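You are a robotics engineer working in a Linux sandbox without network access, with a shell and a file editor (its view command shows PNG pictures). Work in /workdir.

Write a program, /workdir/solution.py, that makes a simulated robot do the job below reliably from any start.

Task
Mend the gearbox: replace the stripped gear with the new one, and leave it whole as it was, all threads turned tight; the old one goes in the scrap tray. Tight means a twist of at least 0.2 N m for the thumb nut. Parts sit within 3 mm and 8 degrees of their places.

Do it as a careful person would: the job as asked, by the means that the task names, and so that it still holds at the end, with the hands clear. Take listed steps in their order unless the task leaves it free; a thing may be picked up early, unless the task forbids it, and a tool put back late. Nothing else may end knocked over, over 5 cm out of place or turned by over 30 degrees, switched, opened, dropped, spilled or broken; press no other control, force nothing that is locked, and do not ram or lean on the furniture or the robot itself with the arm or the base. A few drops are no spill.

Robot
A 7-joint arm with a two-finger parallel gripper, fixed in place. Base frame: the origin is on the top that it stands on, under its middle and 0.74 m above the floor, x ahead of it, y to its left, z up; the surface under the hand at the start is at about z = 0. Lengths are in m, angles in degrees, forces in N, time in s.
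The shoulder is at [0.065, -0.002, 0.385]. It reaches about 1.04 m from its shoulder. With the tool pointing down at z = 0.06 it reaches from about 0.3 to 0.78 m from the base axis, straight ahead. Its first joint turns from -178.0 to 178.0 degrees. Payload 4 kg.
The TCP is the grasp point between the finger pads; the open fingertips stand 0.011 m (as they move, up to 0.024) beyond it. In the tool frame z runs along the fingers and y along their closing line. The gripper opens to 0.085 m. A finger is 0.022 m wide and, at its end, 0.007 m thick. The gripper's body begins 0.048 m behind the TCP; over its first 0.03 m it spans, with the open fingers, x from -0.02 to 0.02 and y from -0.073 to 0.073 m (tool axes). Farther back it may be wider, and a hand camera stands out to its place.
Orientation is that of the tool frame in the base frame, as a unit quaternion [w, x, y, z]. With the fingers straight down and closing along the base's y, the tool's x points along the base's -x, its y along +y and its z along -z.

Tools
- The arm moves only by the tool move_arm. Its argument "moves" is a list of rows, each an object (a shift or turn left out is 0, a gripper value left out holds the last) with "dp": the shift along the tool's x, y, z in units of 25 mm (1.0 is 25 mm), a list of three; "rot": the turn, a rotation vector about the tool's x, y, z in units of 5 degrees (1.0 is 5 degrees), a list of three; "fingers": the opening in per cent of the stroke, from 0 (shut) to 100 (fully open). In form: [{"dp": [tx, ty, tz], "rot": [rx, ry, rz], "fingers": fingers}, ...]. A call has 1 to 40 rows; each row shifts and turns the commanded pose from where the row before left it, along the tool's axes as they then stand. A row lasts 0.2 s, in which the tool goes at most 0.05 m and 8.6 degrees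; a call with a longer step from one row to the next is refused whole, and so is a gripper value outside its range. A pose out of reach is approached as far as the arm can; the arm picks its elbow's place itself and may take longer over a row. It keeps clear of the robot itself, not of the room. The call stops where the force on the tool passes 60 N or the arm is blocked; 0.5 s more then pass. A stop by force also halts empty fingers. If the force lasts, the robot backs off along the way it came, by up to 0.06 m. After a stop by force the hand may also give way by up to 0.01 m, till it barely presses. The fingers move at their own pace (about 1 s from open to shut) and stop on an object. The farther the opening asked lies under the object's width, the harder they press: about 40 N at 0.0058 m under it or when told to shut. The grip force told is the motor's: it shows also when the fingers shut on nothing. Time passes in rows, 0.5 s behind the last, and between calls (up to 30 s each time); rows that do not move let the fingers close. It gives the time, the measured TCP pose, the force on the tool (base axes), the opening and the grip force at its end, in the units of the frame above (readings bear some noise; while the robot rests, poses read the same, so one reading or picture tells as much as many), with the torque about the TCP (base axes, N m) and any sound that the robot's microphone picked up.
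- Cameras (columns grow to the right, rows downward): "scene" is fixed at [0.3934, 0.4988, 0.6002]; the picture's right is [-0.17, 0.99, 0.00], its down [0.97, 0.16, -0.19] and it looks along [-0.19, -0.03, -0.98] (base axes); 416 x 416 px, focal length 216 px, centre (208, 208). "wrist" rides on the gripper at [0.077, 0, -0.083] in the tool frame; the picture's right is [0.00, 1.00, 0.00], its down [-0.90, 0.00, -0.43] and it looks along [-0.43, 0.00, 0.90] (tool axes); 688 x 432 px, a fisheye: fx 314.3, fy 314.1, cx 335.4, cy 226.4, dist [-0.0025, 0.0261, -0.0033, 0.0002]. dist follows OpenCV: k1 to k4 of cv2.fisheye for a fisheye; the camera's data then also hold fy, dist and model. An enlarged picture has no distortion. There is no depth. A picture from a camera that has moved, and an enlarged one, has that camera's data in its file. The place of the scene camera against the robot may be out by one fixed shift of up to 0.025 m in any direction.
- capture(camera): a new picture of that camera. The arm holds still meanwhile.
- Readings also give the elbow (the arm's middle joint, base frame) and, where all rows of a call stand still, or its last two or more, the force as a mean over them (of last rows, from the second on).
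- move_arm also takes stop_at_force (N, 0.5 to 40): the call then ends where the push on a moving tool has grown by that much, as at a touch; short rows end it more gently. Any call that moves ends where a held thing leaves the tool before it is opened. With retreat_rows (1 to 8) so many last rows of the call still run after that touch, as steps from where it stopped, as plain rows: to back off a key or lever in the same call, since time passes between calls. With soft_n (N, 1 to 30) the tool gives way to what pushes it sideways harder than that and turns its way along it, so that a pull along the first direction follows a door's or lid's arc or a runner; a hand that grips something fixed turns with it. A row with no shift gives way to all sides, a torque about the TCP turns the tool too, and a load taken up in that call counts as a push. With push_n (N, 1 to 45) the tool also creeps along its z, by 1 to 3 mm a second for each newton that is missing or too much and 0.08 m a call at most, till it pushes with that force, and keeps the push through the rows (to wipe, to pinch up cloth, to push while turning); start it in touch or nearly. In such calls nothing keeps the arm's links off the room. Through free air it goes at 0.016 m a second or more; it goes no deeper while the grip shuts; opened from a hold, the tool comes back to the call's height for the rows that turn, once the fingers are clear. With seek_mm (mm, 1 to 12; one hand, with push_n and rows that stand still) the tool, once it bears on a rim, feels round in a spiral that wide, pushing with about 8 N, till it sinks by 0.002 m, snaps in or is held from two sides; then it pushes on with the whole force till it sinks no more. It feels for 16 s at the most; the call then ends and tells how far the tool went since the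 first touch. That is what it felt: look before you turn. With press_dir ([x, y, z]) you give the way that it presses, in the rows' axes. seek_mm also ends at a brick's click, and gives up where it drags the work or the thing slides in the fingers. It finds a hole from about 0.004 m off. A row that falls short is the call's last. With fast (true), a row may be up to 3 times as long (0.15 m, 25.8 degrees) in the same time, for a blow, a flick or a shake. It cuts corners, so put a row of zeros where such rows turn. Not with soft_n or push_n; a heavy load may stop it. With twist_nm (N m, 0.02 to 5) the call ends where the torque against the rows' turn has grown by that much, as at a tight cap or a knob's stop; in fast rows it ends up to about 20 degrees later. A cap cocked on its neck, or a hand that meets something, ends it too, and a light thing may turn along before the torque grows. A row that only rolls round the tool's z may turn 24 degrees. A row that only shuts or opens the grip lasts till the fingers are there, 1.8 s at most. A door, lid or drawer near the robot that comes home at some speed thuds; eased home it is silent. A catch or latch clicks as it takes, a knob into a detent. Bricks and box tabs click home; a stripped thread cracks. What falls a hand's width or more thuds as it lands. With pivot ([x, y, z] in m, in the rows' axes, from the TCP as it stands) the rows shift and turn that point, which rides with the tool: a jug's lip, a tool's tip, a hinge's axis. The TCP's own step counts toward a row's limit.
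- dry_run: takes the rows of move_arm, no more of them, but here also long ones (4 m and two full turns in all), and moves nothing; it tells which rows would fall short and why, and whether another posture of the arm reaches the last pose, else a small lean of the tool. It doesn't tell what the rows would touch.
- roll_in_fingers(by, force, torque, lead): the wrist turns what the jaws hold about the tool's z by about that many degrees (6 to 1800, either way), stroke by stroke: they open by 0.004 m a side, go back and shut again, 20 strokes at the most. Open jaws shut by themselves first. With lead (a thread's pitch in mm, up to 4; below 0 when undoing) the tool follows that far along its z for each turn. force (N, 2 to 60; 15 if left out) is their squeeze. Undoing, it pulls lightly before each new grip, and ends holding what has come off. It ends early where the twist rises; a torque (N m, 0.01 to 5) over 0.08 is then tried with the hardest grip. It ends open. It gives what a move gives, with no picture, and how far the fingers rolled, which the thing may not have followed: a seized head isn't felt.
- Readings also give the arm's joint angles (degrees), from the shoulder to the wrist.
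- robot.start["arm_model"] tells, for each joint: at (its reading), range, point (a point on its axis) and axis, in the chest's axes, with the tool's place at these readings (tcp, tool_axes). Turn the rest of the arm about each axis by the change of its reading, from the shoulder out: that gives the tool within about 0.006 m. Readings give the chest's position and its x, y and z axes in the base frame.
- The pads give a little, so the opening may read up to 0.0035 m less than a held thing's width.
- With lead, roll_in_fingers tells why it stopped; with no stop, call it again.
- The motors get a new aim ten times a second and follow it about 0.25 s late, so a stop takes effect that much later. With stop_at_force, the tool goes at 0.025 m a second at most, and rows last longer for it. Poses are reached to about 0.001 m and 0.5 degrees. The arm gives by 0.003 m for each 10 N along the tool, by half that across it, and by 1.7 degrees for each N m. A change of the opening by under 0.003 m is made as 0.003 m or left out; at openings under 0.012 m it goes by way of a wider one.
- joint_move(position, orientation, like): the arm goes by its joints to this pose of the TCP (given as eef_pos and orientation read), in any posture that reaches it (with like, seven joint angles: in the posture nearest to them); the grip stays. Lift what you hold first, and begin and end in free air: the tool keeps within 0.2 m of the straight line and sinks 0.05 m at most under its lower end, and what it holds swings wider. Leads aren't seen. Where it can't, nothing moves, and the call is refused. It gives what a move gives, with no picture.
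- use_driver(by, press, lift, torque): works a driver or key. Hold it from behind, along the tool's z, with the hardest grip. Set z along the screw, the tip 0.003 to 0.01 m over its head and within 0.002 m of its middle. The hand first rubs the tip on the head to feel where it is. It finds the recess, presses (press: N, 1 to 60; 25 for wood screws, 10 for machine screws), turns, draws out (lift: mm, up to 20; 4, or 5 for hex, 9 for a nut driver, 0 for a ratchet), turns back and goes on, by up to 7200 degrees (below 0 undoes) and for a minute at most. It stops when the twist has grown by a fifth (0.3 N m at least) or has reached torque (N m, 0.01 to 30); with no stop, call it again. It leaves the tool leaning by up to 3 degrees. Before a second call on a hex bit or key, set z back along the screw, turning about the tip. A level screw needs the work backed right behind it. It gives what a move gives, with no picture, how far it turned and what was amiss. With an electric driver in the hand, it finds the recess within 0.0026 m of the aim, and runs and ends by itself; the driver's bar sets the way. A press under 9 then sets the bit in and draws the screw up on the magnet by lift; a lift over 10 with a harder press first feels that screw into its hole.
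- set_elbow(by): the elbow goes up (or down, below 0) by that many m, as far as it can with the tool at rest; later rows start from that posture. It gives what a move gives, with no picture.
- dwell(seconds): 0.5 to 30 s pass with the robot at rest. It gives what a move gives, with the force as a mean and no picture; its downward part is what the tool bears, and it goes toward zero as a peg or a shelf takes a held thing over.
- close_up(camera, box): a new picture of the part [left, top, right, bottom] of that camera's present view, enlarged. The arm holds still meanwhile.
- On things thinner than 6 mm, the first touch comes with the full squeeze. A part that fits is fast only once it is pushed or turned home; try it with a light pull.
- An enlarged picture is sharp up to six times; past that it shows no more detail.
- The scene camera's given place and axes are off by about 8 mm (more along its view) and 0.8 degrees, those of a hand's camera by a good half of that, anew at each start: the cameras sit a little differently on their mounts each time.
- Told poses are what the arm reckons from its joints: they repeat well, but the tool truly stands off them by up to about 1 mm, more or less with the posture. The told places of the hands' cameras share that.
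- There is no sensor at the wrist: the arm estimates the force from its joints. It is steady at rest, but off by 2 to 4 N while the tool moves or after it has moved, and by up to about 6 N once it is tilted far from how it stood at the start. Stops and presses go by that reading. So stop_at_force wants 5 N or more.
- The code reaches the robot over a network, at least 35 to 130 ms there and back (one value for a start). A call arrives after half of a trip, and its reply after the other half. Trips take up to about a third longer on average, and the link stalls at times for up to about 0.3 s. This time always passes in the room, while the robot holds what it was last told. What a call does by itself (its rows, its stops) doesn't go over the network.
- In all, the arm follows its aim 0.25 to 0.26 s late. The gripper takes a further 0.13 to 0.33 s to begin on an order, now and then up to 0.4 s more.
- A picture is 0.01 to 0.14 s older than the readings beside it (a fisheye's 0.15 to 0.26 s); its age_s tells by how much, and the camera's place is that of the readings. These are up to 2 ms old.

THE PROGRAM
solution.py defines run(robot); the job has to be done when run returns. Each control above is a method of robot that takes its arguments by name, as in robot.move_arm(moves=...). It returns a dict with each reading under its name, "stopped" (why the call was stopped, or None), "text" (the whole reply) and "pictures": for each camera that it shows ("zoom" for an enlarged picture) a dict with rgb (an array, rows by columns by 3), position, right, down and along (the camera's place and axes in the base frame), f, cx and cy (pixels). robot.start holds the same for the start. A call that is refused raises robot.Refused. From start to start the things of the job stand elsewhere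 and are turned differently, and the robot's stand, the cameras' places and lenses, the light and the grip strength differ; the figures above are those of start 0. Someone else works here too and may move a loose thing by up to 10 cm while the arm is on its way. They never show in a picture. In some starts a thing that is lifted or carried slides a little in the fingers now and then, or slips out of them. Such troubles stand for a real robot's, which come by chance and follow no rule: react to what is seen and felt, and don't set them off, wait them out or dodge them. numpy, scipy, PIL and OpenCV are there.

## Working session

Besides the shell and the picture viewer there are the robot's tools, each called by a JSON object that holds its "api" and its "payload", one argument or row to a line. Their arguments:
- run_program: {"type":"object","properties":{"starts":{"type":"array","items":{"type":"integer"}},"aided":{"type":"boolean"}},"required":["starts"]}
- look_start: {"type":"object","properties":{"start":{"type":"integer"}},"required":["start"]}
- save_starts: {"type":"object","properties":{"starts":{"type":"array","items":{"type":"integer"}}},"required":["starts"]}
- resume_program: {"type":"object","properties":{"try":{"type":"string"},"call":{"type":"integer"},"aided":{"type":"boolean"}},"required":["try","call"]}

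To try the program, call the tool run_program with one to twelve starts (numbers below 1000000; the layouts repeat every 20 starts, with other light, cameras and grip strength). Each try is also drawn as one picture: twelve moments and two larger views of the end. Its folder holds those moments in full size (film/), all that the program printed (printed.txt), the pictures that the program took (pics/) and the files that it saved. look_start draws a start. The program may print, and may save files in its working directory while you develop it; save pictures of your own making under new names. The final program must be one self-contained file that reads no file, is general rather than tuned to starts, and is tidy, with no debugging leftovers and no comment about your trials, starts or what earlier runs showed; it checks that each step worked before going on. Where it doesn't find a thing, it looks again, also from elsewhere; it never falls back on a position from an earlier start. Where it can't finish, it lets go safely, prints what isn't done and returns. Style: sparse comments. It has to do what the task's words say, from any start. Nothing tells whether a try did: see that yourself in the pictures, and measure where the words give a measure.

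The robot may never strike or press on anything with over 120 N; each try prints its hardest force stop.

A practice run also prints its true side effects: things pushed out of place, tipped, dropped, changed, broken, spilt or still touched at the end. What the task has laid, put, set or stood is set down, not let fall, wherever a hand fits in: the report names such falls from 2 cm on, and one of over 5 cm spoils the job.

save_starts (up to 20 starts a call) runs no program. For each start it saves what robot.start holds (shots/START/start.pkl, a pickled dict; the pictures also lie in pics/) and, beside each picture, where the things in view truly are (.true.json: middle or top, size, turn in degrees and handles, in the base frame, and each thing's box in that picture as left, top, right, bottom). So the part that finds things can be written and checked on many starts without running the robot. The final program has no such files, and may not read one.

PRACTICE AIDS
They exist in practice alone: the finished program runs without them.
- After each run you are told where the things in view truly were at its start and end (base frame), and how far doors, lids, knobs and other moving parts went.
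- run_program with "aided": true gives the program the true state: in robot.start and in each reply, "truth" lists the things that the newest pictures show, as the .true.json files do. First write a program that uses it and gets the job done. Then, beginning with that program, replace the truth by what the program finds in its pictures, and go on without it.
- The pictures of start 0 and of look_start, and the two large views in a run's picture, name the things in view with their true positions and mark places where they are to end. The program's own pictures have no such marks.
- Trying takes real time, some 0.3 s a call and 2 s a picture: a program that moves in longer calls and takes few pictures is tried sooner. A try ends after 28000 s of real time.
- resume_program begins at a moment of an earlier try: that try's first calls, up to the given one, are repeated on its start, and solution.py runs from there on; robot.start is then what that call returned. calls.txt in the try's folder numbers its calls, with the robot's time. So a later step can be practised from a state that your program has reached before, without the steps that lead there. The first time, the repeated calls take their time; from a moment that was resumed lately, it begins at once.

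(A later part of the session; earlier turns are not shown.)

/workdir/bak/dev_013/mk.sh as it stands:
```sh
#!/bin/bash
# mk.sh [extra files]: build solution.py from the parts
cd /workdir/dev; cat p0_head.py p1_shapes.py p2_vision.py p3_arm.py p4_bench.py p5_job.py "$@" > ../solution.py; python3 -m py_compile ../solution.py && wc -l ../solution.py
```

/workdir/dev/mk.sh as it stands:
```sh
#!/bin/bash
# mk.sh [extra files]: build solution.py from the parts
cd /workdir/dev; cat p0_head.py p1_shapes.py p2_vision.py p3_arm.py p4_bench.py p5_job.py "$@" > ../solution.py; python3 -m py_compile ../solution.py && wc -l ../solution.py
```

```bash
cd /workdir && cat dev/p3_arm.py dev/p4_bench.py
```

```text
# ---------------------------------------------------------------- arm

MAST = 85.0  # beyond this azimuth the elbow comes near the robot's mast


def yaw_of(tool):
    return heading(tool.R[:, 1]) + 90


def upright(tool):
    return Pose(tool.p, hand(yaw_of(tool)))


def fingers(gap):
    return {"fingers": min(100.0, gap / 0.85)}


def roll_rows(angle):
    """Rows that roll a downward tool counter-clockwise, seen from above."""
    n = int(abs(angle) / 23.5) + 1
    return [{"rot": [0, 0, -angle / n / 5]}] * n


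class Arm:
    def __init__(self, robot):
        self.robot = robot
        self.fix = np.zeros(6)
        self.holding = 0.0
        self.read(robot.start)
        model = robot.start["arm_model"]
        joints = 1000 * (np.array(model["point"] + [model["tcp"]]) + robot.start["chest position"])
        self.shoulder = joints[0] * FLAT + joints[1] * UP
        self.upper, self.fore, self.last = norm(np.diff(joints[1::2], axis=0), axis=1)
        self.lens = View(robot.start["pictures"]["wrist"], self.fix, self.pose)

    def read(self, reply):
        w, x, y, z = reply["orientation"]
        self.pose = self.aim = Pose(1000 * np.array(reply["eef_pos"]), Rotation.from_quat([x, y, z, w]).as_matrix())
        self.gap = 1000 * reply["opening"]
        self.joints = reply["joint angles"]
        self.force = np.array(reply["ft_force"])
        self.stopped = reply["stopped"] or ""
        if self.holding and ("left the tool" in self.stopped or self.gap < self.holding - 4):
            self.holding = 0.0
            raise Dropped("it slipped out of the fingers")

    def azimuth(self, p):
        return heading((p - self.shoulder).T)

    def distance(self, p):
        return norm((p - self.shoulder) * FLAT)

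    def roll(self):
        wound = self.joints[4] + self.joints[6]
        return wound + wrap(yaw_of(self.pose) - self.azimuth(self.pose.p) - wound)

    def posture(self, tool):
        """The joint angles for this pose with the elbow straight up."""
        wrist, u, f = tool([0, 0, -self.last]) - self.shoulder, self.upper, self.fore
        bend = np.arccos(np.clip((wrist @ wrist - u * u - f * f) / (2 * u * f), -1, 1))
        pitch = np.arctan2(norm(wrist[:2]), wrist[2]) - np.arctan2(f * np.sin(bend), u + f * np.cos(bend))
        pitch, bend = np.degrees([pitch, bend])
        R = (turn(UP, heading(wrist)) @ turn(SIDE, pitch + bend)).T @ tool.R
        return np.array([heading(wrist), pitch, 0, bend, -heading(R[:, 2]), tilt_of(R), heading(R[2])])

    def steep(self, tool):
        return tilt_of(-tool.R) > 30 and self.distance(tool.p) < 690

    def at_ease(self, tool):
        """Whether the arm comes down to this pose well away from its limits and from a straight wrist."""
        above, level = tool.shifted(120 * UP), upright(tool).R
        way = [tool, above] + [Pose(above.p, level @ turn(rotvec(level.T @ tool.R), share))
                               for share in (0, 0.2, 0.4, 0.7) if self.steep(tool)]
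        q = np.array([self.posture(pose) for pose in way])
        if ((q[:, 0] > MAST + 10) & (q[:, 1] < 50)).any():
            return False
        q = np.abs(q)
        if tilt_of(-tool.R) < 10:
            return q[1, 3] > 15 and abs(wrap(yaw_of(tool) - self.azimuth(tool.p))) < 150
        return ((q >= [0, 0, 0, 20, 0, 18, 0]) & (q < [170, 112, 1, 138, 110, 105, 164])).all()

    def send(self, rows, **options):
        for i in range(0, len(rows), 40):
            self.read(self.robot.move_arm(moves=rows[i:i + 40], **options))
            if self.stopped:
                break

    def rows(self, goal, step):
        start = self.aim
        swing = wrap(self.azimuth(goal.p) - self.azimuth(start.p))
        spin = wrap(yaw_of(goal) - self.azimuth(goal.p)) - self.roll() + swing
        rest = rotvec((turn(UP, spin) @ start.R).T @ goal.R)
        n = int(max(norm(goal.p - start.p) / step, (abs(spin) + norm(rest)) / 8)) + 1
        poses = [Pose(start.p + s * (goal.p - start.p), turn(UP, s * spin) @ start.R @ turn(rest, s))
                 for s in np.linspace(0, 1, n + 1)]
        return [{"dp": (a.local(b.p) / 25).tolist(), "rot": (rotvec(a.R.T @ b.R) / 5).tolist()}
                for a, b in zip(poses, poses[1:])]

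    def go(self, goal, step=40, gap=None, rest=0, touch=None):
        """Goes straight to the goal. With touch, ends at that force and tells whether it did."""
        for tries_left in (3, 2, 1, 0):
            rows = self.rows(goal, step) + [{}] * rest
            if gap is not None:
                rows[0].update(fingers(gap))
            self.send(rows, **({"stop_at_force": touch} if touch else {}))
            if "robot's body" not in self.stopped:
                break
            if not tries_left:
                raise Trouble("the arm is in its own way")
            self.read(self.robot.set_elbow(by=0.3 if self.joints[2] > 0 else -0.02))
        if self.stopped and touch:
            return True
        if self.stopped or norm(self.pose.p - goal.p) > 8:
            raise Trouble(f"the arm didn't get there: {self.stopped or 'out of reach'}")
        if norm(self.pose.p - goal.p) < 2:
            self.aim = Pose(goal.p + 0.4 * (self.pose.p - goal.p), goal.R @ turn(rotvec(goal.R.T @ self.pose.R), 0.4))
        return False

    def rise(self, z, **options):
        return z > self.pose.p[2] + 2 and self.go(self.aim.shifted(UP * (z - self.aim.p[2])), **options)

    def travel(self, goal, height, step=40, gap=None):
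        """Goes to the goal by way of this height of the TCP; leans steeply only on the spot."""
        if norm((goal.p - self.pose.p) * FLAT) > 10 or norm(rotvec(goal.R.T @ self.pose.R)) > 10:
            self.rise(height, step=step)
            if self.steep(self.aim):
                self.go(upright(self.aim))
            self.untwist()
            above = goal.shifted(UP * max(height - goal.p[2], 0))
            if self.steep(goal):
                self.go(upright(above), step, gap)
                self.raise_elbow()
            if goal.p[2] < height - 2:
                self.go(above, step, gap)
        self.go(goal, step, gap, rest=2)

    def untwist(self):
        """Turns a flipped forearm back, at a pose where the wrist is nearly straight and the hand hardly swings."""
        if abs(self.joints[4]) > 110:
            azimuth = self.azimuth(self.pose.p)
            tool = Pose(self.shoulder * FLAT + toward(azimuth) * 450 + UP * 300, hand(azimuth, 28))
            self.rise(300)
            self.send(self.rows(tool, 25))
            self.read(self.robot.joint_move(position=(tool.p / 1000).tolist(), like=self.posture(tool).tolist(),
                                            orientation=np.roll(Rotation.from_matrix(tool.R).as_quat(), 1).tolist()))

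    def grip(self, gap):
        aim, self.holding = self.aim, 0.0
        self.send([fingers(gap)])
        if not self.stopped:
            self.aim = aim

    def raise_elbow(self):
        if abs(self.joints[2]) > 15:
            self.read(self.robot.set_elbow(by=0.3))

    def picture(self):
        return View(self.robot.capture(camera="wrist")["pictures"]["wrist"], self.fix, self.pose, self.gap)

    def zoom(self, point, radius):
        self.lens.set_fix(self.fix)
        point = self.lens.tool(self.pose.local(point))
        size = np.array(self.lens.rgb.shape[1::-1])
        half = int(np.clip(self.lens.scale(point) * radius, 45, size.min() // 2))
        u, v = np.clip(self.lens.pixel(point), half, size - half).astype(int).tolist()
        reply = self.robot.close_up(camera="wrist", box=[u - half, v - half, u + half, v + half])
        return View(reply["pictures"]["zoom"], self.fix, self.pose, self.gap)


# ---------------------------------------------------------------- bench

MATCH = 0.27
SURVEY_HEIGHT = 370.0


class Bench:
    """What is known of the things on the bench, and the looking that keeps it so."""

    def __init__(self, arm):
        self.arm = arm
        self.gearbox = Thing("gearbox", CLOSED, "red", (70, 13, 0))
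        self.tray = Thing("scrap tray", TRAY, "red", (62, 52, 0))
        self.old = Thing("stripped gear", GEAR, "yellow", (0, 0, 23), (-40, 34), (-160, -110), 59, 16)
        self.new = Thing("new gear", GEAR, "light", (0, 0, 23), (-40, 34), (-160, -110), 59, 16)
        self.black = Thing("black gear", BLACK, "dark", (0, 0, 25), (0, 43), (-80, -110), 52, 16)
        self.blue = Thing("blue gear", BLUE, "blue", (0, 0, 25), (40, 52), (0, -110), 33.5, 22)
        self.disc = Thing("encoder disc", DISC, "light", (0, 0, 24), (40, 70), (80, -110), 29, 18)
        self.bridge = Thing("bridge", BRIDGE, "red", (98, 13, 0), (0, 85), (0, -180), 27, 28)
        self.nuts = [Thing("thumb nut", NUT, "yellow", (0, 0, 11), (x, 89), (1.9 * x, -40), 27.5, 26.8)
                     for x in (-STUD_X, STUD_X)]
        self.fitted = self.nuts + [self.bridge, self.disc, self.blue, self.black, self.old]
        self.things = self.fitted + [self.new, self.tray]
        self.box = self.chart = self.yaw = None
        self.surveyed = False
        self.taken, self.mistaken = [], []

    def seat(self, part):
        return self.box @ standing([part.seat[0], 0, part.seat[1]])

    def yaws(self, limit):
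        return about(self.yaw, range(0, limit, 15))

    def others(self, thing):
        return [t for t in self.things if t is not thing and t.pose is not None]

    def bodies(self, thing):
        return [(FRAME, self.box)] * bool(self.box) + [(t.solids, t.pose) for t in self.others(thing)]

    def first_views(self):
        arm = self.arm
        azimuth = min(arm.azimuth(arm.pose.p), MAST)
        for r, yaw, lean in ((340, 0, 10), (340, 50, 15), (340, -50, 15), (420, 0, 28), (340, 90, 20), (340, -90, 20)):
            yield Pose(arm.shoulder * FLAT + toward(azimuth) * r + UP * SURVEY_HEIGHT, hand(azimuth + yaw, lean))

    def views(self, centre, near=None):
        """Tool poses that overlook the bench round the centre; the first suits the point near best."""
        azimuth, r = self.arm.azimuth(centre), max(self.arm.distance(centre), 420)
        over = standing(self.arm.shoulder * FLAT + toward(azimuth) * r + UP * SURVEY_HEIGHT, azimuth)
        leans = (22, 0) if near is not None and over.local(near)[0] > 60 else (0, 22)
        return [Pose(over([0, y, 0]), hand(azimuth + yaw, lean)) for y, yaw, lean in
                ((0, 0, leans[0]), (0, 0, leans[1]), (120, -40, 15), (-120, 40, 15), (120, 60, 0), (-120, -60, 0))]

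    def overlook(self, pose):
        self.arm.travel(pose, 200 if self.box else 280, gap=85)
        self.arm.raise_elbow()
        view = self.arm.picture()
        if self.chart:
            self.chart.add(view)
        return view

    def over_box(self, view, point, margin):
        return bool(self.box) and PLATE.inside(self.box.local(view.on_level(view.pixel(point), 33)), margin)

    def guesses(self, thing, view, point, yaw=0.0):
        """The poses that the thing may have if it shows at this point of the view."""
        if thing is self.gearbox:
            return [Pose(point * FLAT, R) for R in thing.stances(yaw, False)]
        fallen = self.surveyed and thing is not self.tray
        turns = thing.stances(yaw, fallen) + (thing.stances(yaw + 90, False) if thing is self.tray else [])
        levels = [0, 33, 60, 88] if fallen and self.over_box(view, point, 25) else [0]
        return [thing.resting(view.on_level(view.pixel(point), z + min(thing.middle[2], 12)) * FLAT + UP * z, R)
                for z in levels for R in turns] + [self.seat(thing)] * fallen

    def on_bench(self, thing, point):
        if thing in (self.gearbox, self.tray):
            return True
        return abs(self.box.local(point)[1]) < 300 and self.chart.read(self.chart.unknown, point)[0] < 8

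    def supported(self, thing, pose):
        """Whether the thing would stay in this pose: at rest on the bench, or propped on something."""
        low = pose.p[2] - thing.depth(pose.R)
        if low < 6 and min(abs(tilt_of(pose.R) - rest) for rest in thing.rests) < 10:
            return low > -8
        P = pose(np.vstack([thing.skin, thing.body]))
        return low > -8 and any(within(solids, at.local(P), 5).any() for solids, at in self.bodies(thing))

    def plausible(self, thing, view, pose, share):
        """Whether a match can be this thing: of its colour, outside the others, and not a lookalike behind it."""
        if thing is self.gearbox:
            return share > MATCH
        body = pose(thing.body)
        if any(within(solids, at.local(body), -1.5).mean() > 0.25 for solids, at in self.bodies(thing)):
            return False
        alike = [view.pixel(t.pose(t.body)) for t in self.others(thing) if t.colour == thing.colour]
        behind = alike and (KDTree(np.vstack(alike)).query(view.pixel(body))[0] < 3 * view.scale(pose.p)).mean() > 0.5
        need = 0.52 if behind and thing.round or not self.supported(thing, pose) else MATCH + 0.07 * thing.round
        if view.ranges is not None and view.shows(body).mean() < 0.4:
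            return False
        return share > need and off_colour(view, thing, pose) < 0.25 and self.on_bench(thing, pose.p)

    def spot(self, thing, view, near):
        """Looks for the thing in this view, enlarging the likely places one by one."""
        ruled_out = self.mistaken + [t.pose.p for t in self.others(thing) if t.round]
        found = [(norm((point - near) * FLAT) / 500 - score, point, yaw, self.over_box(view, point, 8))
                 for score, point, yaw in blots(view, thing, 92 if thing is self.gearbox else 10)
                 if self.on_bench(thing, point) and all(norm(p - point) > 18 for p in ruled_out)]
        found = sorted(found, key=lambda blot: blot[0] + blot[3])[:5]
        if self.surveyed and thing is not self.tray and norm((self.seat(thing).p - near) * FLAT) < 60:
            found.insert(2, (0, self.seat(thing)(thing.middle), self.yaw, True))
        for _, point, yaw, crowded in found:
            if crowded and (thing is self.tray or not self.surveyed):
                break
            reach = 30 if thing is self.tray else 20
            close = self.arm.zoom(point, thing.radius + reach + 5)
            if self.surveyed:
                close.screen(self.bodies(thing), point)
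            rise = 8 if crowded or not self.box else 4 if self.surveyed else 2
            tilt = 1 if thing in (self.gearbox, self.tray) else 8
            pose, share = recognise(close, thing, self.guesses(thing, view, point, yaw), reach, 1.0,
                                    [8, 8, rise, tilt, tilt, 3], partial(self.supported, thing))
            if self.plausible(thing, close, pose, share):
                thing.pose = pose
                if thing is self.tray:
                    self.chart.explain(thing)
                return True
        return False

    def search(self, thing, near, views=None):
        thing.pose = None
        for pose in views or self.views(self.box.p, near):
            if self.spot(thing, self.overlook(pose), near):
                return
        self.mistaken.clear()
        raise Trouble(f"the {thing.name} is not to be seen")

    def confirm(self, thing, reach=12, in_the_way=(), fallen=False):
        """Looks closely where the thing should be, from where the hand is, and mends its pose."""
        pose, middle = thing.pose, thing.pose(thing.middle)
        close = self.arm.zoom(middle, thing.radius + reach + 3)
        close.blocks += in_the_way
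        guesses = [Pose(pose.p, turn(UP, a) @ pose.R) for a in about(0, [0] if thing.round else [0, 2, 4])]
        if fallen:
            close.screen(self.bodies(thing), middle)
            guesses += [thing.resting(middle * FLAT + UP * thing.level(pose), R)
                        for R in thing.stances(heading(pose.R[:, 0]), True)]
        pose, share = recognise(close, thing, guesses, reach, 0.8, [5, 5, 3, 5, 5, 3], partial(self.supported, thing))
        seen = share > MATCH and off_colour(close, thing, pose) < 0.3
        thing.pose = Pose(pose.p, trued(trued(pose.R, UP, 4), -UP, 8)) if seen else None
        return seen

    def find_gearbox(self):
        arm, gearbox = self.arm, self.gearbox
        self.search(gearbox, arm.pose.p, self.first_views())
        self.search(gearbox, gearbox.pose.p, self.views(gearbox.pose.p))
        centre, azimuth = gearbox.pose.p * FLAT, arm.azimuth(gearbox.pose.p)
        self.yaw = azimuth + wrap(2 * (heading(gearbox.pose.R[:, 0]) - azimuth)) / 2
        views = []
        for yaw, z in ((0, 200), (-100, 190), (100, 190), (0, 170)):
            arm.go(Pose(centre + UP * z, hand(self.yaw + yaw)), rest=2)
            views.insert(0, arm.zoom(centre + UP * 95, 130))
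        arm.fix, box = calibrate(views, standing(centre, self.yaw), self.nuts[0])
        wheel = np.array([[-40 + 21 * np.cos(a), 21 * np.sin(a) * side, 41] for a in np.linspace(1, 2.1, 8)
                          for side in (-1, 1)])
        ends = [box, box @ standing(np.zeros(3), 180)]
        self.box = max(ends, key=lambda end: sum(
            (view.sample(view.log, view.pixel(end(wheel))[None]) @ [1, 0, -1]).sum() for view in views))
        self.chart = Chart(self.box)
        for part in self.fitted:
            part.pose = self.seat(part)

    def survey(self):
        for n, pose in enumerate(self.views(self.box.p)):
            view = self.overlook(pose)
            missing = [t for t in (self.tray, self.new) if t.pose is None and not self.spot(t, view, self.box.p)]
            if n and not missing:
                self.surveyed = True
                return
        raise Trouble(f"the {missing[0].name} is not to be seen")

    def clear(self, tool, gap, part, margin, above):
        """Whether the hand comes down to this pose, by way of the one above, without meeting anything but the part."""
        P = tool(hand_points(gap))
        behind = P[(self.box.local(P)[:, 1] > 0) & (P[:, 2] < 280)]
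        way = above.p - tool.p
        if P[:, 2].min() < 0.5 or any((behind[:, 2] + s[2] < 2.2 * (
                self.chart.read(self.chart.unknown, behind + s) + 3 * margin)).any() for s in (0 * way, way)):
            return False
        P = np.vstack([P + shift for shift in (0 * way, way / 3, way * 2 / 3, way, way + 30 * UP)])
        return not any(within(solids, pose.local(P[P[:, 2] < 115]), margin).any() for solids, pose in self.bodies(part))

    def places(self, part):
        """Free places for the part on the bench, the handiest first."""
        spots = floor_grid(np.zeros(3), 300)[::4, ::4].reshape(-1, 3)
        spots = self.box(spots[np.abs(spots[:, 1]) < 185])
        row = [0] if part.round else np.linspace(-85, 85, 7)
        P = spots[:, None] + np.outer(row, self.box.R[:, 0])
        need = part.blot[1] + part.blot[2] + 24
        free = (self.chart.read(self.chart.free, P) > need).all(1)
        free &= ~FRAME[0].inside(self.box.local(P), need + 8).any(1)
        for thing in self.others(part):
            free &= (thing.distance(P) > max(need, 40)).all(1)
        for place in self.taken:
            free &= (norm(P - place, axis=-1) > need + 30).all(1)
        r = norm((spots - self.arm.shoulder) * FLAT, axis=1)
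        local = self.box.local(spots)
        cost = norm(local[:, :2] - part.home, axis=1) + 200 * (local[:, 1] > 40)
        cost += 8 * np.maximum(self.arm.azimuth(spots) - MAST, 0)
        cost += 2 * np.maximum(400 - r, 0) + 2 * np.maximum(self.chart.read(self.chart.unknown, spots) + 125, 0)
        free &= (r > 310) & (r < 680)
        return spots[free][np.argsort(cost[free])]


def calibrate(views, box, nut):
    """The camera's true place on the hand and the gearbox's pose, from views all round it."""
    marks = []
    for view in views:
        for x in (-STUD_X, STUD_X):
            guess = box @ standing([x, 0, nut.seat[1]])
            if view.shows(guess(nut.middle)[None], 25)[0]:
                pose, share = recognise(view, nut, [guess], 18, 0.6, [5, 5, 8, 1, 1, 1])
                if share > MATCH:
                    marks.append((view, [x, 0, nut.seat[1] + 17], view.pixel(pose([0, 0, 17]))))
    if len(marks) < len(views) + 1:
        raise Trouble("the gearbox's nuts are not clear to see")

    def place(x):
        slips = np.r_[0, 0, 0, x[9:]].reshape(-1, 3)
        for view, slip in zip(views, slips):
            view.set_fix(x[:6] + np.r_[slip, 0, 0, 0])
        return box @ standing([x[6], x[7], 0], x[8])

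    def misses(x):
        pose = place(x)
        miss = [(view.pixel(pose(P)) - uv) / view.scale(pose(P)) for view, P, uv in marks]
        return np.r_[np.ravel(miss) / 0.3, x / sigma]

    sigma = np.r_[5, 5, 6, 0.5, 0.5, 0.5, 20, 20, 10, [0.4] * 3 * (len(views) - 1)]
    rough = least_squares(misses, np.zeros(len(sigma)), loss="soft_l1").x
    x, share, _ = refine(views, CLOSED, place, sigma, start=rough)
    if share < MATCH:
        raise Trouble("the gearbox doesn't look as it should")
    return x[:6], place(x)
```

```bash
cd /workdir && cat dev/p5_job.py
```

```text
# ---------------------------------------------------------------- job

TRAVEL = 118.0  # a carried part's lowest point clears the gearbox at this height
HOVER = 45.0
STROKE = 290.0
ROOM = (5, 24, 0), (1.5, 14, 0), (0, 8, 0), (0, 8, 4), (0, 8, 7)  # margin, spare opening and extra height of a grip
SHIFTS = sorted(([x, 0, -15 - z] for x in range(-8, 9, 2) for z in range(0, 13, 2)), key=lambda s: 2 * abs(s[0]) - s[2])
BACK_LEAN, FORE_LEAN = 38.0, 70.0  # leaning any farther brings the camera or the gripper down to the bench


def tipped(yaw, tilt):
    return turn(UP, yaw) @ turn(SIDE, -tilt)


def backed(tool, by=HOVER):
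    return tool.shifted(8 * UP - (by - 8) * tool.R[:, 2])


def skew(R):
    """The tilt that a part, held with these axes in the tool frame, has when the tool points straight down."""
    return np.degrees(np.arctan2(-R[0, 2], -R[2, 2]))


def askew(R):
    """Whether a part so held has its axis toward a finger."""
    return abs(R[1, 2]) > 0.3


def least_tilt(R):
    """The tilt nearest to upright that a part so held can be given by leaning the hand."""
    return min((wrap(skew(R) + lean) for lean in (np.clip(-skew(R), -BACK_LEAN, FORE_LEAN), FORE_LEAN)), key=abs)


def clamped(part, pose, tool):
    """The pose in the tool frame that a part lying so takes when the fingers shut on it."""
    held = tool.inverse() @ pose
    if askew(held.R):
        return held
    axis = (tool.R[2] if tilt_of(pose.R) < 10 else held.R[:, 2]) * [1, 0, 1]
    axis /= norm(axis)
    return Pose(held(part.middle) * [1, 0, 1] - axis * part.middle[2], np.array([np.cross(axis, SIDE), -SIDE, axis]).T)


class Job:
    def __init__(self, robot):
        self.robot = robot
        self.arm = Arm(robot)
        self.bench = Bench(self.arm)
        self.untouched = list(self.bench.fitted)
        self.part = self.held = self.last_seen = None
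        self.todo = ["finding the parts"]

    def grasps(self, part, pose, R, higher):
        """The tool poses with these axes, and the widths, at which the pads get a hold of the part lying so."""
        if askew(R.T @ pose.R):
            across = (part.skin - part.middle) @ pose.R.T @ R[:, 1]
            centre = part.middle + pose.R.T @ R[:, 1] * (across.max() + across.min()) / 2
            holds = [(centre, centre + np.outer(range(-3, 4), pose.R[2]), np.ptp(across))]
        else:
            holds = part.holds()
        for centre, contact, width in holds:
            tips, contact = hand_points(round(width + 3)), pose(contact)
            tips = tips[tips[:, 2] > -20]
            for shift in SHIFTS:
                tool = Pose(pose(centre) + higher * UP + R @ shift, R)
                x, _, z = tool.local(contact).T
                if (((np.abs(x) < 10) & (z < fingertip(width) - 2)).sum() >= min(4, len(contact))
                        and tool(tips)[:, 2].min() > part.level(pose) + 1.5
                        and not within(part.solids, pose.local(tool(tips)), 0.5).any()):
                    yield tool, width
                    break

    def grips(self, part, pose):
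        """Lists of yaws and leans with which to grip the part, the best first."""
        tilt, azimuth, r = tilt_of(pose.R), self.arm.azimuth(pose.p), self.arm.distance(pose.p)
        lean = 0 if 250 < r < 700 else np.degrees(np.arcsin(np.clip((r - np.clip(r, 290, 675)) / 320, -0.5, 0.7)))
        yaws = self.bench.yaws(135)
        if not part.round:
            yield [(azimuth + wrap(2 * (heading(pose.R[:, 0]) - azimuth)) / 2, lean)]
            return
        if tilt < 10:
            yield [(yaw, lean) for yaw in (about(azimuth, (0, 15, 30)) if lean else yaws)]

        def cost(grip):
            R = hand(*grip).T @ pose.R
            return 20 * (abs(skew(R)) > 5) + abs(least_tilt(R)) + 0.3 * abs(grip[1]) + abs(wrap(grip[0] - azimuth)) / 20

        along = [heading(side * pose.R[:, 2]) for side in (1, -1)] if 10 <= tilt < 165 else yaws
        leans = {0, 20, -20, 35, -min(tilt, BACK_LEAN), min(tilt, FORE_LEAN - 5)}
        for options in (sorted(product(along, leans), key=cost), product(yaws, (0, 20, 35))):
            yield [(yaw, lean) for yaw, lean in options
                   if self.arm.at_ease(Pose(pose(part.middle) - 15 * hand(yaw, lean)[:, 2], hand(yaw, lean)))]

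    def plan(self, part, pose, straight=False):
        """The best free way to grip the part: tool pose, width and opening."""
        for grips in self.grips(part, pose):
            turns = [hand(*grip) for grip in grips if not (straight and askew(hand(*grip).T @ pose.R))]
            for (margin, spare, higher), R in product(ROOM, turns):
                for tool, width in self.grasps(part, pose, R, higher):
                    gap = min(round(width + spare), 85)
                    if self.bench.clear(tool, gap, part, margin, backed(tool)):
                        return tool, width, gap
        raise Cramped(f"there is no way to grip the {part.name}")

    def drag(self, part):
        """Draws the bridge into the open, with the shut fingertips pressed onto it."""
        arm, bench, pose = self.arm, self.bench, part.pose
        across, body = heading(pose.R[:, 0]) + 90, pose(part.body)
        ways = []
        for by, yaw, aside in product((30, 45, 60, 80), (across, across + 180), (0, 35, -35)):
            way = toward(yaw + aside) * by
            tool = Pose(pose(part.middle) * FLAT + UP * (body[:, 2].max() + fingertip(0)), hand(yaw))
            swept = np.vstack([body + way * share for share in (0.4, 0.7, 1, 1.2)])
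            met = [solids for solids, at in bench.bodies(part) if within(solids, at.local(swept), 1).any()]
            if all(solids is NUT for solids in met) and bench.clear(tool, 0, part, 0, backed(tool)):
                with suppress(Cramped):
                    self.plan(part, pose.shifted(0.8 * way))
                    ways.append((len(met), len(ways), tool, way))
        if not ways:
            raise Cramped(f"there is no way to grip the {part.name}")
        _, _, tool, way = min(ways)
        arm.travel(backed(tool, 20), self.height(), gap=0)
        arm.go(tool.shifted(-25 * UP), step=4, touch=6)
        arm.send(arm.rows(arm.pose.shifted(way), 5), push_n=7)
        part.pose = None
        arm.rise(self.height(), step=15)

    def check_grip(self, part, width, slack=4):
        if not width - slack < self.arm.gap < width + slack:
            self.arm.grip(width + 12)
            raise Trouble(f"the fingers missed the {part.name}")

    def close_on(self, part, width):
        arm = self.arm
        arm.grip(0)
        self.held = clamped(part, part.pose, arm.pose)
        self.check_grip(part, width, width - 5 if askew(self.held.R) else 4)
        self.part, part.pose, arm.holding = part, None, arm.gap

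    def height(self, *others):
        """The height of the TCP at which the hand and its load clear the gearbox, also with these other axes."""
        depths = [self.part.depth(R @ self.held.R) - R[2] @ self.held.p
                  for R in (self.arm.pose.R, *others) if self.arm.holding]
        return TRAVEL + max([26] + depths)

    def pull(self, goal):
        if self.arm.go(goal, step=8, touch=22):
            raise Stuck(f"the {self.part.name} doesn't come free")

    def lift(self):
        short = self.height() - self.arm.aim.p[2]
        if short > 2:
            self.pull(self.arm.aim.shifted(short * UP))

    def let_go(self):
        arm, part = self.arm, self.part
        part.pose = arm.pose @ self.held
        arm.grip(arm.gap + 16)
        arm.rise(arm.pose.p[2] + HOVER, step=15, rest=2)

    def on_stud(self, part):
        x, y, z = self.bench.box.local(part.pose.p)
        return part in self.bench.nuts and np.hypot(abs(x) - STUD_X, y) < 5 and z > 80 and tilt_of(part.pose.R) < 12

    def pick(self, part):
        """Finds the part and lifts it in whatever grip it allows."""
        arm, bench = self.arm, self.bench
        known = part in self.untouched
        self.untouched = [p for p in self.untouched if p is not part]
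        fallen = False
        for _ in range(6):
            lost = part.pose is None
            fallen |= lost
            if lost:
                bench.search(part, self.last_seen)
            self.last_seen = part.pose(part.middle)
            if not part.round and tilt_of(part.pose.R) > 135:
                raise Trouble(f"the {part.name} lies on its back")
            if self.on_stud(part):
                self.unscrew(part)
                return self.lift()
            try:
                tool, width, gap = self.plan(part, part.pose)
            except Cramped:
                if part.round:
                    bench.mistaken += [self.last_seen] * lost
                    raise
                self.drag(part)
                continue
            arm.travel(backed(tool), self.height(), gap=gap)
            arm.raise_elbow()
            if not known:
                if not bench.confirm(part, fallen=fallen):
                    bench.mistaken += [self.last_seen] * lost
                    continue
                tool, width, gap = self.plan(part, part.pose)
                if norm(backed(tool).p - arm.pose.p) > 16 or norm(rotvec(tool.R.T @ arm.pose.R)) > 12:
                    continue
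                arm.go(backed(tool, HOVER - 10), gap=gap)
            try:
                if arm.go(tool, step=8, touch=12):
                    raise Trouble(f"the fingers met something at the {part.name}")
                self.close_on(part, width)
            except Trouble:
                arm.go(backed(arm.pose), step=10, touch=22)
                raise
            if tilt_of(-tool.R) > 10:
                self.pull(arm.aim.shifted(8 * UP))
                self.pull(backed(tool))
            return self.lift()
        raise Trouble(f"the {part.name} can't be made out from close by")

    def fetch(self, part):
        """Lifts the part in a straight grip; sets it down and grips it anew as often as that takes."""
        for _ in range(7):
            if self.arm.holding:
                self.lift()
            else:
                self.pick(part)
            if tilt_of(-self.held.R) < 6 and abs(self.held.p[2] - part.grip) < 11:
                return
            self.park(part)
        raise Trouble(f"the {part.name} can't be set upright")

    def inspect(self):
        """Sees how the part now sits between the fingers."""
        arm, part = self.arm, self.part
        pads = Pose(np.array([0, 0, 15.0]), np.eye(3))
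        guesses = [arm.pose @ Pose(pads.p + [0, 0, slid], turn(SIDE, pitch)) @ pads.inverse() @ self.held
                   for slid in (0, 6, 12, -6) for pitch in (0, 7, -7, 15, -15)]
        close = arm.zoom(guesses[0](part.middle), part.radius + 10)
        pose, share = recognise(close, part, guesses, 9, 0.6, [4, 4, 4, 0.7, 5, 0.7])
        if share > MATCH:
            self.held = arm.pose.inverse() @ Pose(pose.p, trued(pose.R, guesses[0].R[:, 2], 2.5))

    def descend(self, goal, force, beyond=6):
        """Lets the part down toward the goal till it bears; returns how far over the goal that is."""
        tool = goal @ self.held.inverse()
        self.arm.go(tool.shifted(-beyond * UP), step=4, touch=force)
        return (self.arm.pose @ self.held).p[2] - goal.p[2]

    def hover(self, goal, clearance):
        """Brings the part over the goal and looks at it; tells whether it has kept its angle in the fingers."""
        arm, tool, before = self.arm, goal @ self.held.inverse(), skew(self.held.R)
        arm.travel(tool.shifted(UP * (clearance + 14)), self.height(tool.R, hand(0)), step=25)
        arm.raise_elbow()
        self.inspect()
        return abs(wrap(skew(self.held.R) - before)) < 4

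    def can_right(self, part, pose):
        """Whether the part, lying so, can be gripped in a way that brings it nearer to upright."""
        with suppress(Trouble):
            R = self.plan(part, pose, straight=True)[0].R.T @ pose.R
            return part.settle(abs(least_tilt(R)) + 5) < tilt_of(pose.R) - 10
        return False

    def resting_place(self, part):
        """A free place for the held part, as upright as this grip allows, and the tilt that it will take there."""
        arm, bench, held = self.arm, self.bench, skew(self.held.R)
        spots = bench.places(part)
        for share in (1, 0.8, 0.6, 0):
            tilt = wrap(held + share * wrap(least_tilt(self.held.R) - held))
            rest = part.settle(abs(tilt) + 5)
            if 0 < share < 1 and rest >= part.settle(abs(held)):
                continue
            for spot, yaw in product(spots[::1 if abs(held) < 25 else 3], bench.yaws(120 if part.round else 1)):
                goal = part.resting(spot, tipped(yaw, np.copysign(max(abs(tilt), rest), tilt)))
                tool = goal @ self.held.inverse()
                if not arm.at_ease(tool) or not bench.clear(tool.shifted(6 * UP), round(arm.gap + 16), part, 8,
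                                                            tool.shifted(HOVER * UP)):
                    continue
                if not rest or self.can_right(part, part.resting(spot, tipped(yaw, np.copysign(rest, tilt)))):
                    return goal, rest
        raise Trouble(f"there is no place to put the {part.name}")

    def put_aside(self, part):
        """Sets down in the open a part that is held askew, tipped toward upright."""
        arm, bench = self.arm, self.bench
        R = max((hand(bench.yaw) @ turn([roll, 0, 0]) for roll in (25, -25)), key=lambda R: (R @ self.held.R)[2, 2])
        for spot in bench.places(part):
            tool = Pose(spot + 40 * UP, R)
            if bench.clear(tool, round(arm.gap + 16), part, 10, tool.shifted(HOVER * UP)):
                arm.travel(tool.shifted(HOVER * UP), self.height(R) + 15, step=25)
                arm.go(tool.shifted(-20 * UP), step=4, touch=6)
                self.let_go()
                part.pose, self.last_seen = None, spot
                return
        raise Trouble(f"there is no place to put the {part.name}")

    def park(self, part):
        if askew(self.held.R):
            return self.put_aside(part)
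        goal, rest = self.resting_place(part)
        if not self.hover(goal, 45):
            goal, rest = self.resting_place(part)
        self.arm.travel((goal @ self.held.inverse()).shifted(UP * 45), self.height(hand(0)), step=10)
        over = self.descend(goal, 6, 20)
        if over > 7:
            self.bench.taken = self.bench.taken[-2:] + [goal.p * FLAT]
            raise Trouble(f"the place for the {part.name} isn't free")
        self.let_go()
        self.last_seen = part.pose.p
        falls = rest or tilt_of(goal.R) > 10 or over < -4.5
        part.pose = None if falls else standing(part.pose.p * FLAT, heading(part.pose.R[:, 0]))

    def scrap(self, gear):
        arm, bench, tray = self.arm, self.bench, self.bench.tray
        if tray.pose is not None:
            self.last_seen = tray.pose.p
            self.hover(standing(tray.pose.p, bench.yaw), TRAVEL)
            load = self.held(gear.skin)
            bench.confirm(tray, 35, [Block(load.min(0), load.max(0))])
        if tray.pose is None:
            self.park(gear)
            bench.search(tray, self.last_seen)
            raise Trouble("the scrap tray had been moved")
        goal = standing(tray.pose.p * FLAT + 4 * UP, bench.yaw)
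        arm.travel((goal @ self.held.inverse()).shifted(40 * UP), self.height(), step=25)
        if self.descend(goal, 6) > 8:
            raise Trouble("the gear met something in the scrap tray")
        self.let_go()

    def scrapped(self):
        bench = self.bench
        for thing in (bench.tray, bench.old):
            bench.search(thing, thing.pose.p)
        return (np.abs(bench.tray.pose.local(bench.old.pose(bench.old.middle))) < [50, 40, 45]).all()

    def mount(self, part):
        arm, bench = self.arm, self.bench
        seat, nut = bench.seat(part), part in bench.nuts
        top = STUD_TOP if nut or part is bench.bridge else SHAFT_TOP
        goal = standing(seat.p * FLAT + UP * THREAD_TOP, arm.azimuth(seat.p)) if nut else standing(seat.p, bench.yaw)
        self.hover(goal, top - goal.p[2] + 5)
        if abs(skew(self.held.R)) > 12:
            raise Trouble(f"the {part.name} has turned in the fingers")
        arm.go((goal @ self.held.inverse()).shifted(UP * (top - goal.p[2] + 5)), step=10)
        for tries_left in (2, 1, 0):
            if self.descend(goal, 8 if tries_left == 2 else 12) < 2.5:
                break
            if not tries_left:
                raise Trouble(f"the {part.name} doesn't go home")
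            arm.send([{}] * 3, push_n=8, seek_mm=4)
            goal = Pose((arm.pose @ self.held).p * FLAT + goal.p * UP, goal.R)
        if nut:
            self.screw_on(part)
        else:
            self.let_go()
        part.pose = seat
        if not bench.confirm(part, 8) or norm(part.pose.p - seat.p) > 3 or tilt_of(part.pose.R) > 6:
            raise Trouble(f"the {part.name} doesn't sit in its place")
        part.pose = seat

    def wind_up(self, nut, foot, roll):
        """Brings the open fingers round the nut, with the wrist rolled for the next stroke."""
        arm = self.arm
        tool = Pose(foot + UP * nut.grip, hand(arm.azimuth(foot) + roll))
        arm.send([fingers(nut.width + 8)] + roll_rows(roll - arm.roll()))
        if norm(arm.pose.p - tool.p) > 1 and arm.go(tool, step=8, touch=15):
            raise Trouble("the fingers met something at the thumb nut")

    def unscrew(self, nut):
        arm, local = self.arm, self.bench.box.local(nut.pose.p)
        foot = self.bench.box([np.copysign(STUD_X, local[0]), 0, local[2]])
        arm.travel(Pose(foot + UP * (nut.grip + 32), hand(arm.azimuth(foot))), TRAVEL + 26, gap=nut.width + 12)
        arm.raise_elbow()
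        for _ in range(14):
            self.wind_up(nut, foot, -STROKE / 2)
            arm.send([fingers(0)] + roll_rows(STROKE))
            self.check_grip(nut, nut.width)
            z = arm.pose.p[2]
            arm.send([{"dp": [0, 0, -2 / 25]}] * 2 + [{}] * 2)
            if arm.pose.p[2] - z > 2.7 and abs(arm.force[2]) < 5.5:
                nut.pose = standing(arm.pose.p - UP * nut.grip)
                return self.close_on(nut, nut.width)
            arm.go(arm.pose.shifted(UP * (z - arm.pose.p[2])))
            foot[2] = min(foot[2] + PITCH * STROKE / 360, THREAD_TOP + 1)
        arm.grip(nut.width + 12)
        raise Trouble("the thumb nut doesn't come off")

    def screw_on(self, nut):
        arm, seat = self.arm, self.bench.seat(nut)
        foot = seat.p * FLAT + UP * THREAD_TOP
        nut.pose = standing(foot)
        arm.grip(nut.width + 8)
        arm.go(Pose(foot + UP * nut.grip, hand(arm.azimuth(foot))))
        for _ in range(18):
            self.wind_up(nut, foot, STROKE / 2)
            arm.send([fingers(0), {"dp": [0, 0, 1.2 / 25]}] + roll_rows(-STROKE), twist_nm=0.25)
            self.check_grip(nut, nut.width)
            foot[2] = max(foot[2] - PITCH * (STROKE / 2 - arm.roll()) / 360, seat.p[2])
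            if arm.stopped and foot[2] < seat.p[2] + 2:
                arm.read(self.robot.roll_in_fingers(by=60, force=40, torque=0.3, lead=PITCH))
                if "twist" in arm.stopped:
                    arm.grip(nut.width + 12)
                    return arm.rise(arm.pose.p[2] + HOVER, step=15, rest=2)
        arm.grip(nut.width + 12)
        raise Trouble("the thumb nut doesn't get tight")

    def persist(self, step, part):
        """Fetches the part and does the step with it; after a mishap, looks again and starts over."""
        arm, mishaps = self.arm, Counter()
        while sum(mishaps.values()) < 12 and max(mishaps.values(), default=0) < 4:
            try:
                self.fetch(part)
                return step(part)
            except (Trouble, self.robot.Refused) as trouble:
                print(f"{part.name}: {trouble}")
                mishaps[str(trouble)] += 0.5 if isinstance(trouble, Dropped) else 1
                if isinstance(trouble, Dropped):
                    arm.grip(part.width + 12)
                    self.last_seen = arm.pose.p
                elif isinstance(trouble, Stuck):
                    self.let_go()
                if not arm.holding:
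                    part.pose = None
        raise Trouble(f"the {part.name} can't be managed")

    def work(self):
        bench = self.bench
        for look in (bench.find_gearbox, bench.survey):
            try:
                look()
            except Trouble as trouble:
                print(f"looking again: {trouble}")
                look()
        steps = [(f"taking off the {part.name}", self.park, part) for part in bench.fitted[:-1]]
        steps += [("scrapping the stripped gear", self.scrap, bench.old)]
        steps += [(f"fitting the {part.name}", self.mount, part)
                  for part in [bench.new, bench.black, bench.blue, bench.disc, bench.bridge] + bench.nuts]
        self.todo = [text for text, _, _ in steps] + ["checking the scrap tray"]
        for _, step, part in steps:
            self.persist(step, part)
            self.todo.pop(0)
        for _ in range(3):
            if self.scrapped():
                return self.todo.clear()
            self.persist(self.scrap, bench.old)

    def withdraw(self):
        """Puts down whatever is still held, on the spot if need be, and lifts the hand clear."""
        arm = self.arm
        steps = [self.lift, lambda: self.park(self.part)] * 3
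        steps += [lambda: arm.go(arm.pose.shifted(-UP * arm.pose.p[2]), step=4, touch=6), self.let_go]
        for step in steps:
            with suppress(Trouble, self.robot.Refused):
                if arm.holding:
                    step()
        with suppress(Trouble, self.robot.Refused):
            arm.rise(250)


def run(robot):
    job = Job(robot)
    try:
        job.work()
    except Exception as trouble:
        print(f"Stopped: {trouble}.")
    job.withdraw()
    print("Not done: " + "; ".join(job.todo) + "." if job.todo else "The gearbox is mended.")
```

```bash
cd /workdir && sed -n 135,198p dev/p1_shapes.py; cat dev/h.py dev/x6.py dev/s.sh dev/l.sh dev/w.sh dev/ed.py
```

```text
    def settle(self, tilt):
        """The tilt at which it comes to lie when let go at this one."""
        if not self.round:
            return 0
        tilt = min(int(tilt), 180)
        lowest = min((tilt, max(tilt - 1, 0), min(tilt + 1, 180)), key=self.energy.__getitem__)
        return tilt if lowest == tilt else self.settle(lowest)

    def stances(self, yaw, fallen):
        """The ways in which it may lie: on the level or, after a fall, also propped on something."""
        if self.round:
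            tilts = self.rests + [t for t in range(20, 180, 20) if fallen and min(abs(t - r) for r in self.rests) > 5]
            return [turn(UP, yaw) @ turn(SIDE, tilt) for tilt in tilts
                    for yaw in np.arange(0, 360, 17 / max(np.sin(np.radians(tilt)), 0.01))]
        rolls, pitches = ((0, 25, -25, 55, -55, 90, -90, 180), (0, 9, -9)) if fallen else ([0], [0])
        return [turn(UP, yaw + turned) @ turn(SIDE, pitch) @ turn([1, 0, 0], roll)
                for roll, pitch, turned in product(rolls, pitches, (0, -2.5, 2.5, -5, 5))]

    def holds(self):
        """Where it can be gripped, the best first: the pads' middle, the line that they bear on, and the width."""
        if not self.round:
            return [((x, 0, self.grip - 15), np.outer(range(1, 15), UP) + [x, 0, 0], self.width) for x in (0, 30, -30)]
        waist = min(self.solids, key=lambda s: abs(2 * s.r - self.width))
        wheel = max(self.solids, key=lambda s: s.r)
        return [(z * UP, np.outer(np.arange(s.z0 + 0.5, s.z1), UP), 2 * s.r)
                for s, z in [(waist, self.grip - 15)] + [(wheel, (wheel.z0 + wheel.z1) / 2)] * (wheel is not waist)]

    def depth(self, R):
        """How far its lowest point lies under its origin when turned by R."""
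        return -(self.skin @ R[2]).min()

    def level(self, pose):
        """The height of what it lies on."""
        z = pose.p[2] - self.depth(pose.R)
        return next((known for known in (0, PLATE.hi[2]) if abs(z - known) < 7), z)

    def distance(self, P):
        """How far the points lie from it, seen from above."""
        half_length, half_width, radius = self.blot
        frame = standing(self.pose(self.middle) * FLAT, heading(self.pose.R[:, 0]))
        return norm(np.maximum(np.abs(frame.local(P * FLAT)) - [half_length, half_width, 0], 0), axis=-1) - radius

    def resting(self, at, R):
        """The pose with its middle over the point, and its lowest point at that height."""
        return Pose(at - (R @ self.middle) * FLAT + UP * self.depth(R), R)


PITCH, STUD_X, STUD_TOP, SHAFT_TOP, THREAD_TOP = 1.0, 86.0, 101.0, 90.0, 95.0
GEAR = [Round(26, 0, 7, 2), Round(13.5, 7, 23, 2), Round(8, 23, 50), bore(50)]
BLACK = [Round(28.5, 0, 7, 2), Round(13.5, 7, 23, 2), Round(8, 23, 41), bore(41)]
BLUE = [Round(28.5, 0, 7, 2), Round(11, 7, 18), bore(18)]
DISC = [Round(26, 0, 2), Round(9, 2, 14), bore(14), Round(20.2, 2, 2, hollow=True)]
NUT = [Round(6.9, 0, 8), Round(13.15, 8, 17), bore(0, 4.3), Round(3.27, 17, 17, hollow=True)]
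BRIDGE = [Block((-100, -14, 0), (100, 14, 4)), Block((-50, -14, 4), (50, -11.8, 15)),
          Block((-50, 11.8, 4), (50, 14, 15))] + [bore(4, 3.4, x) for x in (-STUD_X, -40, 0, 40, STUD_X)]
TRAY = [Block((-65, -55, 0), (65, -52, 28)), Block((-65, 52, 0), (65, 55, 28)), Block((-62, -52, 0), (62, 52, 4)),
        Block((-65, -52, 0), (-62, 52, 28)), Block((62, -52, 0), (65, 52, 28))]
PLATE = Block((-104, -48, 30), (104, 48, 33))
FRAME = [Block((-104, -48, 0), (104, 48, 33)), Block((-125, -12, 0), (125, 12, 6))] + [
    Round(r, 33, top, x=x) for x, r, top in ((-STUD_X, 6, STUD_TOP), (-40, 3, SHAFT_TOP), (0, 3, SHAFT_TOP),
                                             (40, 3, SHAFT_TOP), (STUD_X, 6, STUD_TOP))]
CLOSED = lifted(BRIDGE, 0, 85) + lifted(NUT, STUD_X, 89) + lifted(NUT, -STUD_X, 89) + [PLATE]




# ---- dev harness
import pickle, traceback, time, sys
np.set_printoptions(precision=1, suppress=True, linewidth=200)
LOG = open('log.txt', 'w')
def log(*a):
    LOG.write(' '.join(str(x) for x in a) + '\n'); LOG.flush()
_print = print
def print(*a):
    log('PRINT', *a); _print(*a)
TN = {'bridge': 'bearing bridge', 'gearbox': 'bearing bridge', 'scrap tray': 'scrap'}
class Proxy:
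    def __init__(s, r): s.r = r; s.start = r.start; s.Refused = r.Refused; s.o = r.start; s.n = 0; s.k = 0
    def __getattr__(s, name):
        def call(**kw):
            s.n += 1
            who = '<'.join(f.name for f in traceback.extract_stack()[-2::-1] if f.name not in ('send', 'go', 'call', 'run', 'work', 'persist', '<module>', '_run'))[:44]
            try: o = getattr(s.r, name)(**kw)
            except s.Refused as e: log(s.n, name, 'REFUSED', e); raise
            s.o = o
            if name in ('capture', 'close_up'):
                s.pic = list(o['pictures'].values())[0]
                if name == 'capture': s.save('wide')
            else:
                opt = {k: v for k, v in kw.items() if k != 'moves'}
                ex = [l for l in o['text'].split('\n') if l.split(':')[0] not in KNOWN and not (o['stopped'] and l.startswith('stopped'))]
                log(s.n, f"{o['t']:.0f}", name if name != 'move_arm' else '', who, opt or '', 'p', np.array(o['eef_pos']) * 1000, 'F', o['ft_force'], 'Mz', o['moment'][2], 'gap', round(o['opening'] * 1000, 1), 'q', np.array(o['joint angles']).astype(int), (o['stopped'] or '')[:70], ex or '')
            return o
        return call
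    def save(s, tag, **more):
        s.k += 1; a = s.job.arm; b = s.job.bench.box
        pickle.dump(dict(pic=s.pic, p=a.pose.p, R=a.pose.R, gap=a.gap, fix=a.fix, truth=s.o.get('truth'), box=b and (b.p, b.R), poses=[t.pose and (t.pose.p, t.pose.R) for t in s.job.bench.things], **more), open('%03d_%s.pkl' % (s.k, tag), 'wb'))
    def true(s, thing, p):
        T = [t for t in s.o.get('truth') or [] if t['name'] == TN.get(thing.name, thing.name)]
        if not T: return None, None
        t = min(T, key=lambda t: norm(np.array(t.get('centre', t.get('top'))) * 1000 - p))
        return np.array(t.get('centre', t.get('top'))) * 1000, t
KNOWN = ['t', 'eef_pos', 'orientation', 'ft_force', 'mean force', 'moment', 'opening', 'gripper_force', 'joint angles', 'elbow', "joints allow a turn about the tool's z of", 'chest position', 'chest axes']
_recognise, _calibrate, _run = recognise, calibrate, run
def recognise(view, thing, guesses, reach, grain, sigma, *more):
    t0 = time.process_time(); pose, share = _recognise(view, thing, guesses, reach, grain, sigma, *more)
    who = sys._getframe(1).f_code.co_name
    if who in ('calibrate',): return pose, share
    PX.save(who + '_' + thing.name.replace(' ', '')[:8], name=thing.name, guesses=[(g.p, g.R) for g in guesses], args=(reach, grain, sigma), pose=(pose.p, pose.R), share=share)
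    c, t = PX.true(thing, pose(thing.middle)); c = c if c is None else c + UP * {'gearbox': -25, 'scrap tray': 10}.get(thing.name, 0)
    log('  SEE', PX.k, who, thing.name, 'share %.2f' % share, 'off%.0f' % (10 * off_colour(view, thing, pose)) + ('' if not more or more[0](pose) else 'FLOAT'), pose.p, 'tilt %.0f' % tilt_of(pose.R), 'dguess', pose.p - guesses[0].p, *(() if c is None else ('ERR', pose(thing.middle) - c, 'tilt', t.get('tilt'), 'yaw', t.get('yaw'))), '%.1fs' % (time.process_time() - t0))
    return pose, share
def calibrate(views, box, nut):
    fix, box = _calibrate(views, box, nut); log('CAL', np.round(fix, 2).tolist(), box.p, '%.2f' % heading(box.R[:, 0])); return fix, box
_init = Job.__init__
def _i(self, robot): robot.job = self; _init(self, robot)
Job.__init__ = _i
_work0 = Job.work
def _w(self):
    try: _work0(self)
    except Trouble: raise
    except Exception: log(traceback.format_exc()); _print('EXCEPTION', traceback.format_exc()[-300:]); raise
Job.work = _w
def run(robot):
    global PX
    PX = Proxy(robot)
    try: _run(PX)
    except Exception: log(traceback.format_exc()); _print('EXCEPTION', traceback.format_exc()[-300:])


# stress fixture: every part is let fall a few times along its carry and has to be fetched again
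import os
START = int(os.getcwd().split('start')[-1]); RNG = np.random.default_rng(START)
TIMES = {'thumb nut': 0, 'bridge': 4, 'encoder disc': 2, 'blue gear': 2, 'black gear': 2, 'stripped gear': 2}
def _stress(self):
    bench, arm = self.bench, self.arm
    bench.find_gearbox(); bench.survey(); self.todo = []
    for part in bench.fitted:
        def drop(part):
            seat = bench.seat(part); goal, _ = self.resting_place(part)
            tool = standing(seat.p, bench.yaw) @ self.held.inverse(); h = self.height(); tool = tool.shifted(UP * (h - tool.p[2]))
            arm.travel(tool, h); way = (goal.p - seat.p) * FLAT; d = RNG.uniform(0, min(norm(way), 110))
            rows = arm.rows(tool.shifted(way), 25) + [{}] * 3; k = int(d / 25)
            if d < 12: rows = [{}] * 3; k = 0
            rows[max(0, k - 1)] = dict(rows[max(0, k - 1)], **fingers(arm.gap + 8))
            if d < 60: rows = arm.rows(tool.shifted(way / norm(way) * d), 25) + [{}] * 3; rows[0].update(fingers(arm.gap + 8))
            else: rows = rows[:k + 2]
            arm.holding = 0.0; arm.send(rows); arm.grip(part.width + 12); self.last_seen = arm.pose.p; part.pose = None
            robot = PX; robot.dwell(seconds=1); robot.capture(camera='wrist')
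            c, t = PX.true(part, arm.pose.p)
            log('INJECT', part.name, 'd %.0f' % d, '->', *(('unseen',) if c is None else (bench.box.local(c).round(), 'tilt', t.get('tilt'))))
        try:
            for k in range(TIMES[part.name]): self.persist(drop, part)
            self.persist(self.park, part)
        except Trouble as t:
            print('FAIL', t); self.withdraw()
Job.work = _stress
#!/bin/bash
# s.sh run_dir: only sightings, mishaps and grips
grep -E "SEE|PRINT|INJECT|close_on|descend|REFUSED|out of reach, .*row [0-9]* \(|untwist" "$@" | /workdir/dev/l.sh | sed -e 's/dguess \[[^]]*\] //; s/ yaw [-0-9.]* [0-9.]*s//; s/ F \[[^]]*\] Mz [-0-9.]*//; s/{.stop_at_force.: [0-9]*} //; s/<pick<fetch//; s/thumb nut/nut/' | cut -c1-150
#!/bin/bash
sed -e 's/the commanded pose is now the measured one//; s/stopped in row [0-9]*: the force on the tool changed by as much as was as[a-z]*/TOUCH/; s/<_run_code.*_module[a-z_]*//; s/<_run_[a-z_<]*//; s/<_r[a-z_]* / /; s/<_ / /; s/  */ /g; s/\[ /[/g; s/ ]/]/g' "$@"
#!/bin/bash
# w.sh run pattern before after [nth]: a window of the short log round the nth match
f=/workdir/runs/$1/log.txt; n=$(grep -n -E "$2" $f | sed -n "${5:-1}p" | cut -d: -f1)
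sed -n "$((n-$3)),$((n+$4))p" $f | /workdir/dev/l.sh | sed -E -e 's/dguess \[[^]]*\] //; s/ yaw [-0-9.]* [0-9.]*s//; s/ Mz [-0-9.]*//; s/\{.stop_at_force.: [0-9]*\} //; s/<(pick|fetch|_stress|_st|_w)[a-z_<]*//; s/thumb nut/nut/; s/encoder disc/disc/; s/ gear//; s/^[0-9]+ [0-9]+ //; s/\.[0-9]( |\]|,)/\1/g; s/\. / /g; s/, / /g; s/stopped in row 1: //' | grep -v -E "^(rise<travel|travel<over|set_elbow)" | cut -c1-130
def sub(f, a, b, n=1):
    s = open(f).read(); assert s.count(a) >= 1, (f, a[:60]); open(f, 'w').write(s.replace(a, b) if n == 0 else s.replace(a, b, n))
def between(f, a, b, new):
    s = open(f).read(); i = s.index(a); j = s.index(b, i); open(f, 'w').write(s[:i] + new + s[j:])
P0, P1, P2, P3, P4, P5 = ('/workdir/dev/p%s.py' % n for n in ('0_head', '1_shapes', '2_vision', '3_arm', '4_bench', '5_job'))
```

```bash
cd /workdir && mkdir -p bak/dev_021 && cp dev/p*.py dev/h.py bak/dev_021/ && dev/mk.sh h.py
```

```text
1526 ../solution.py
```

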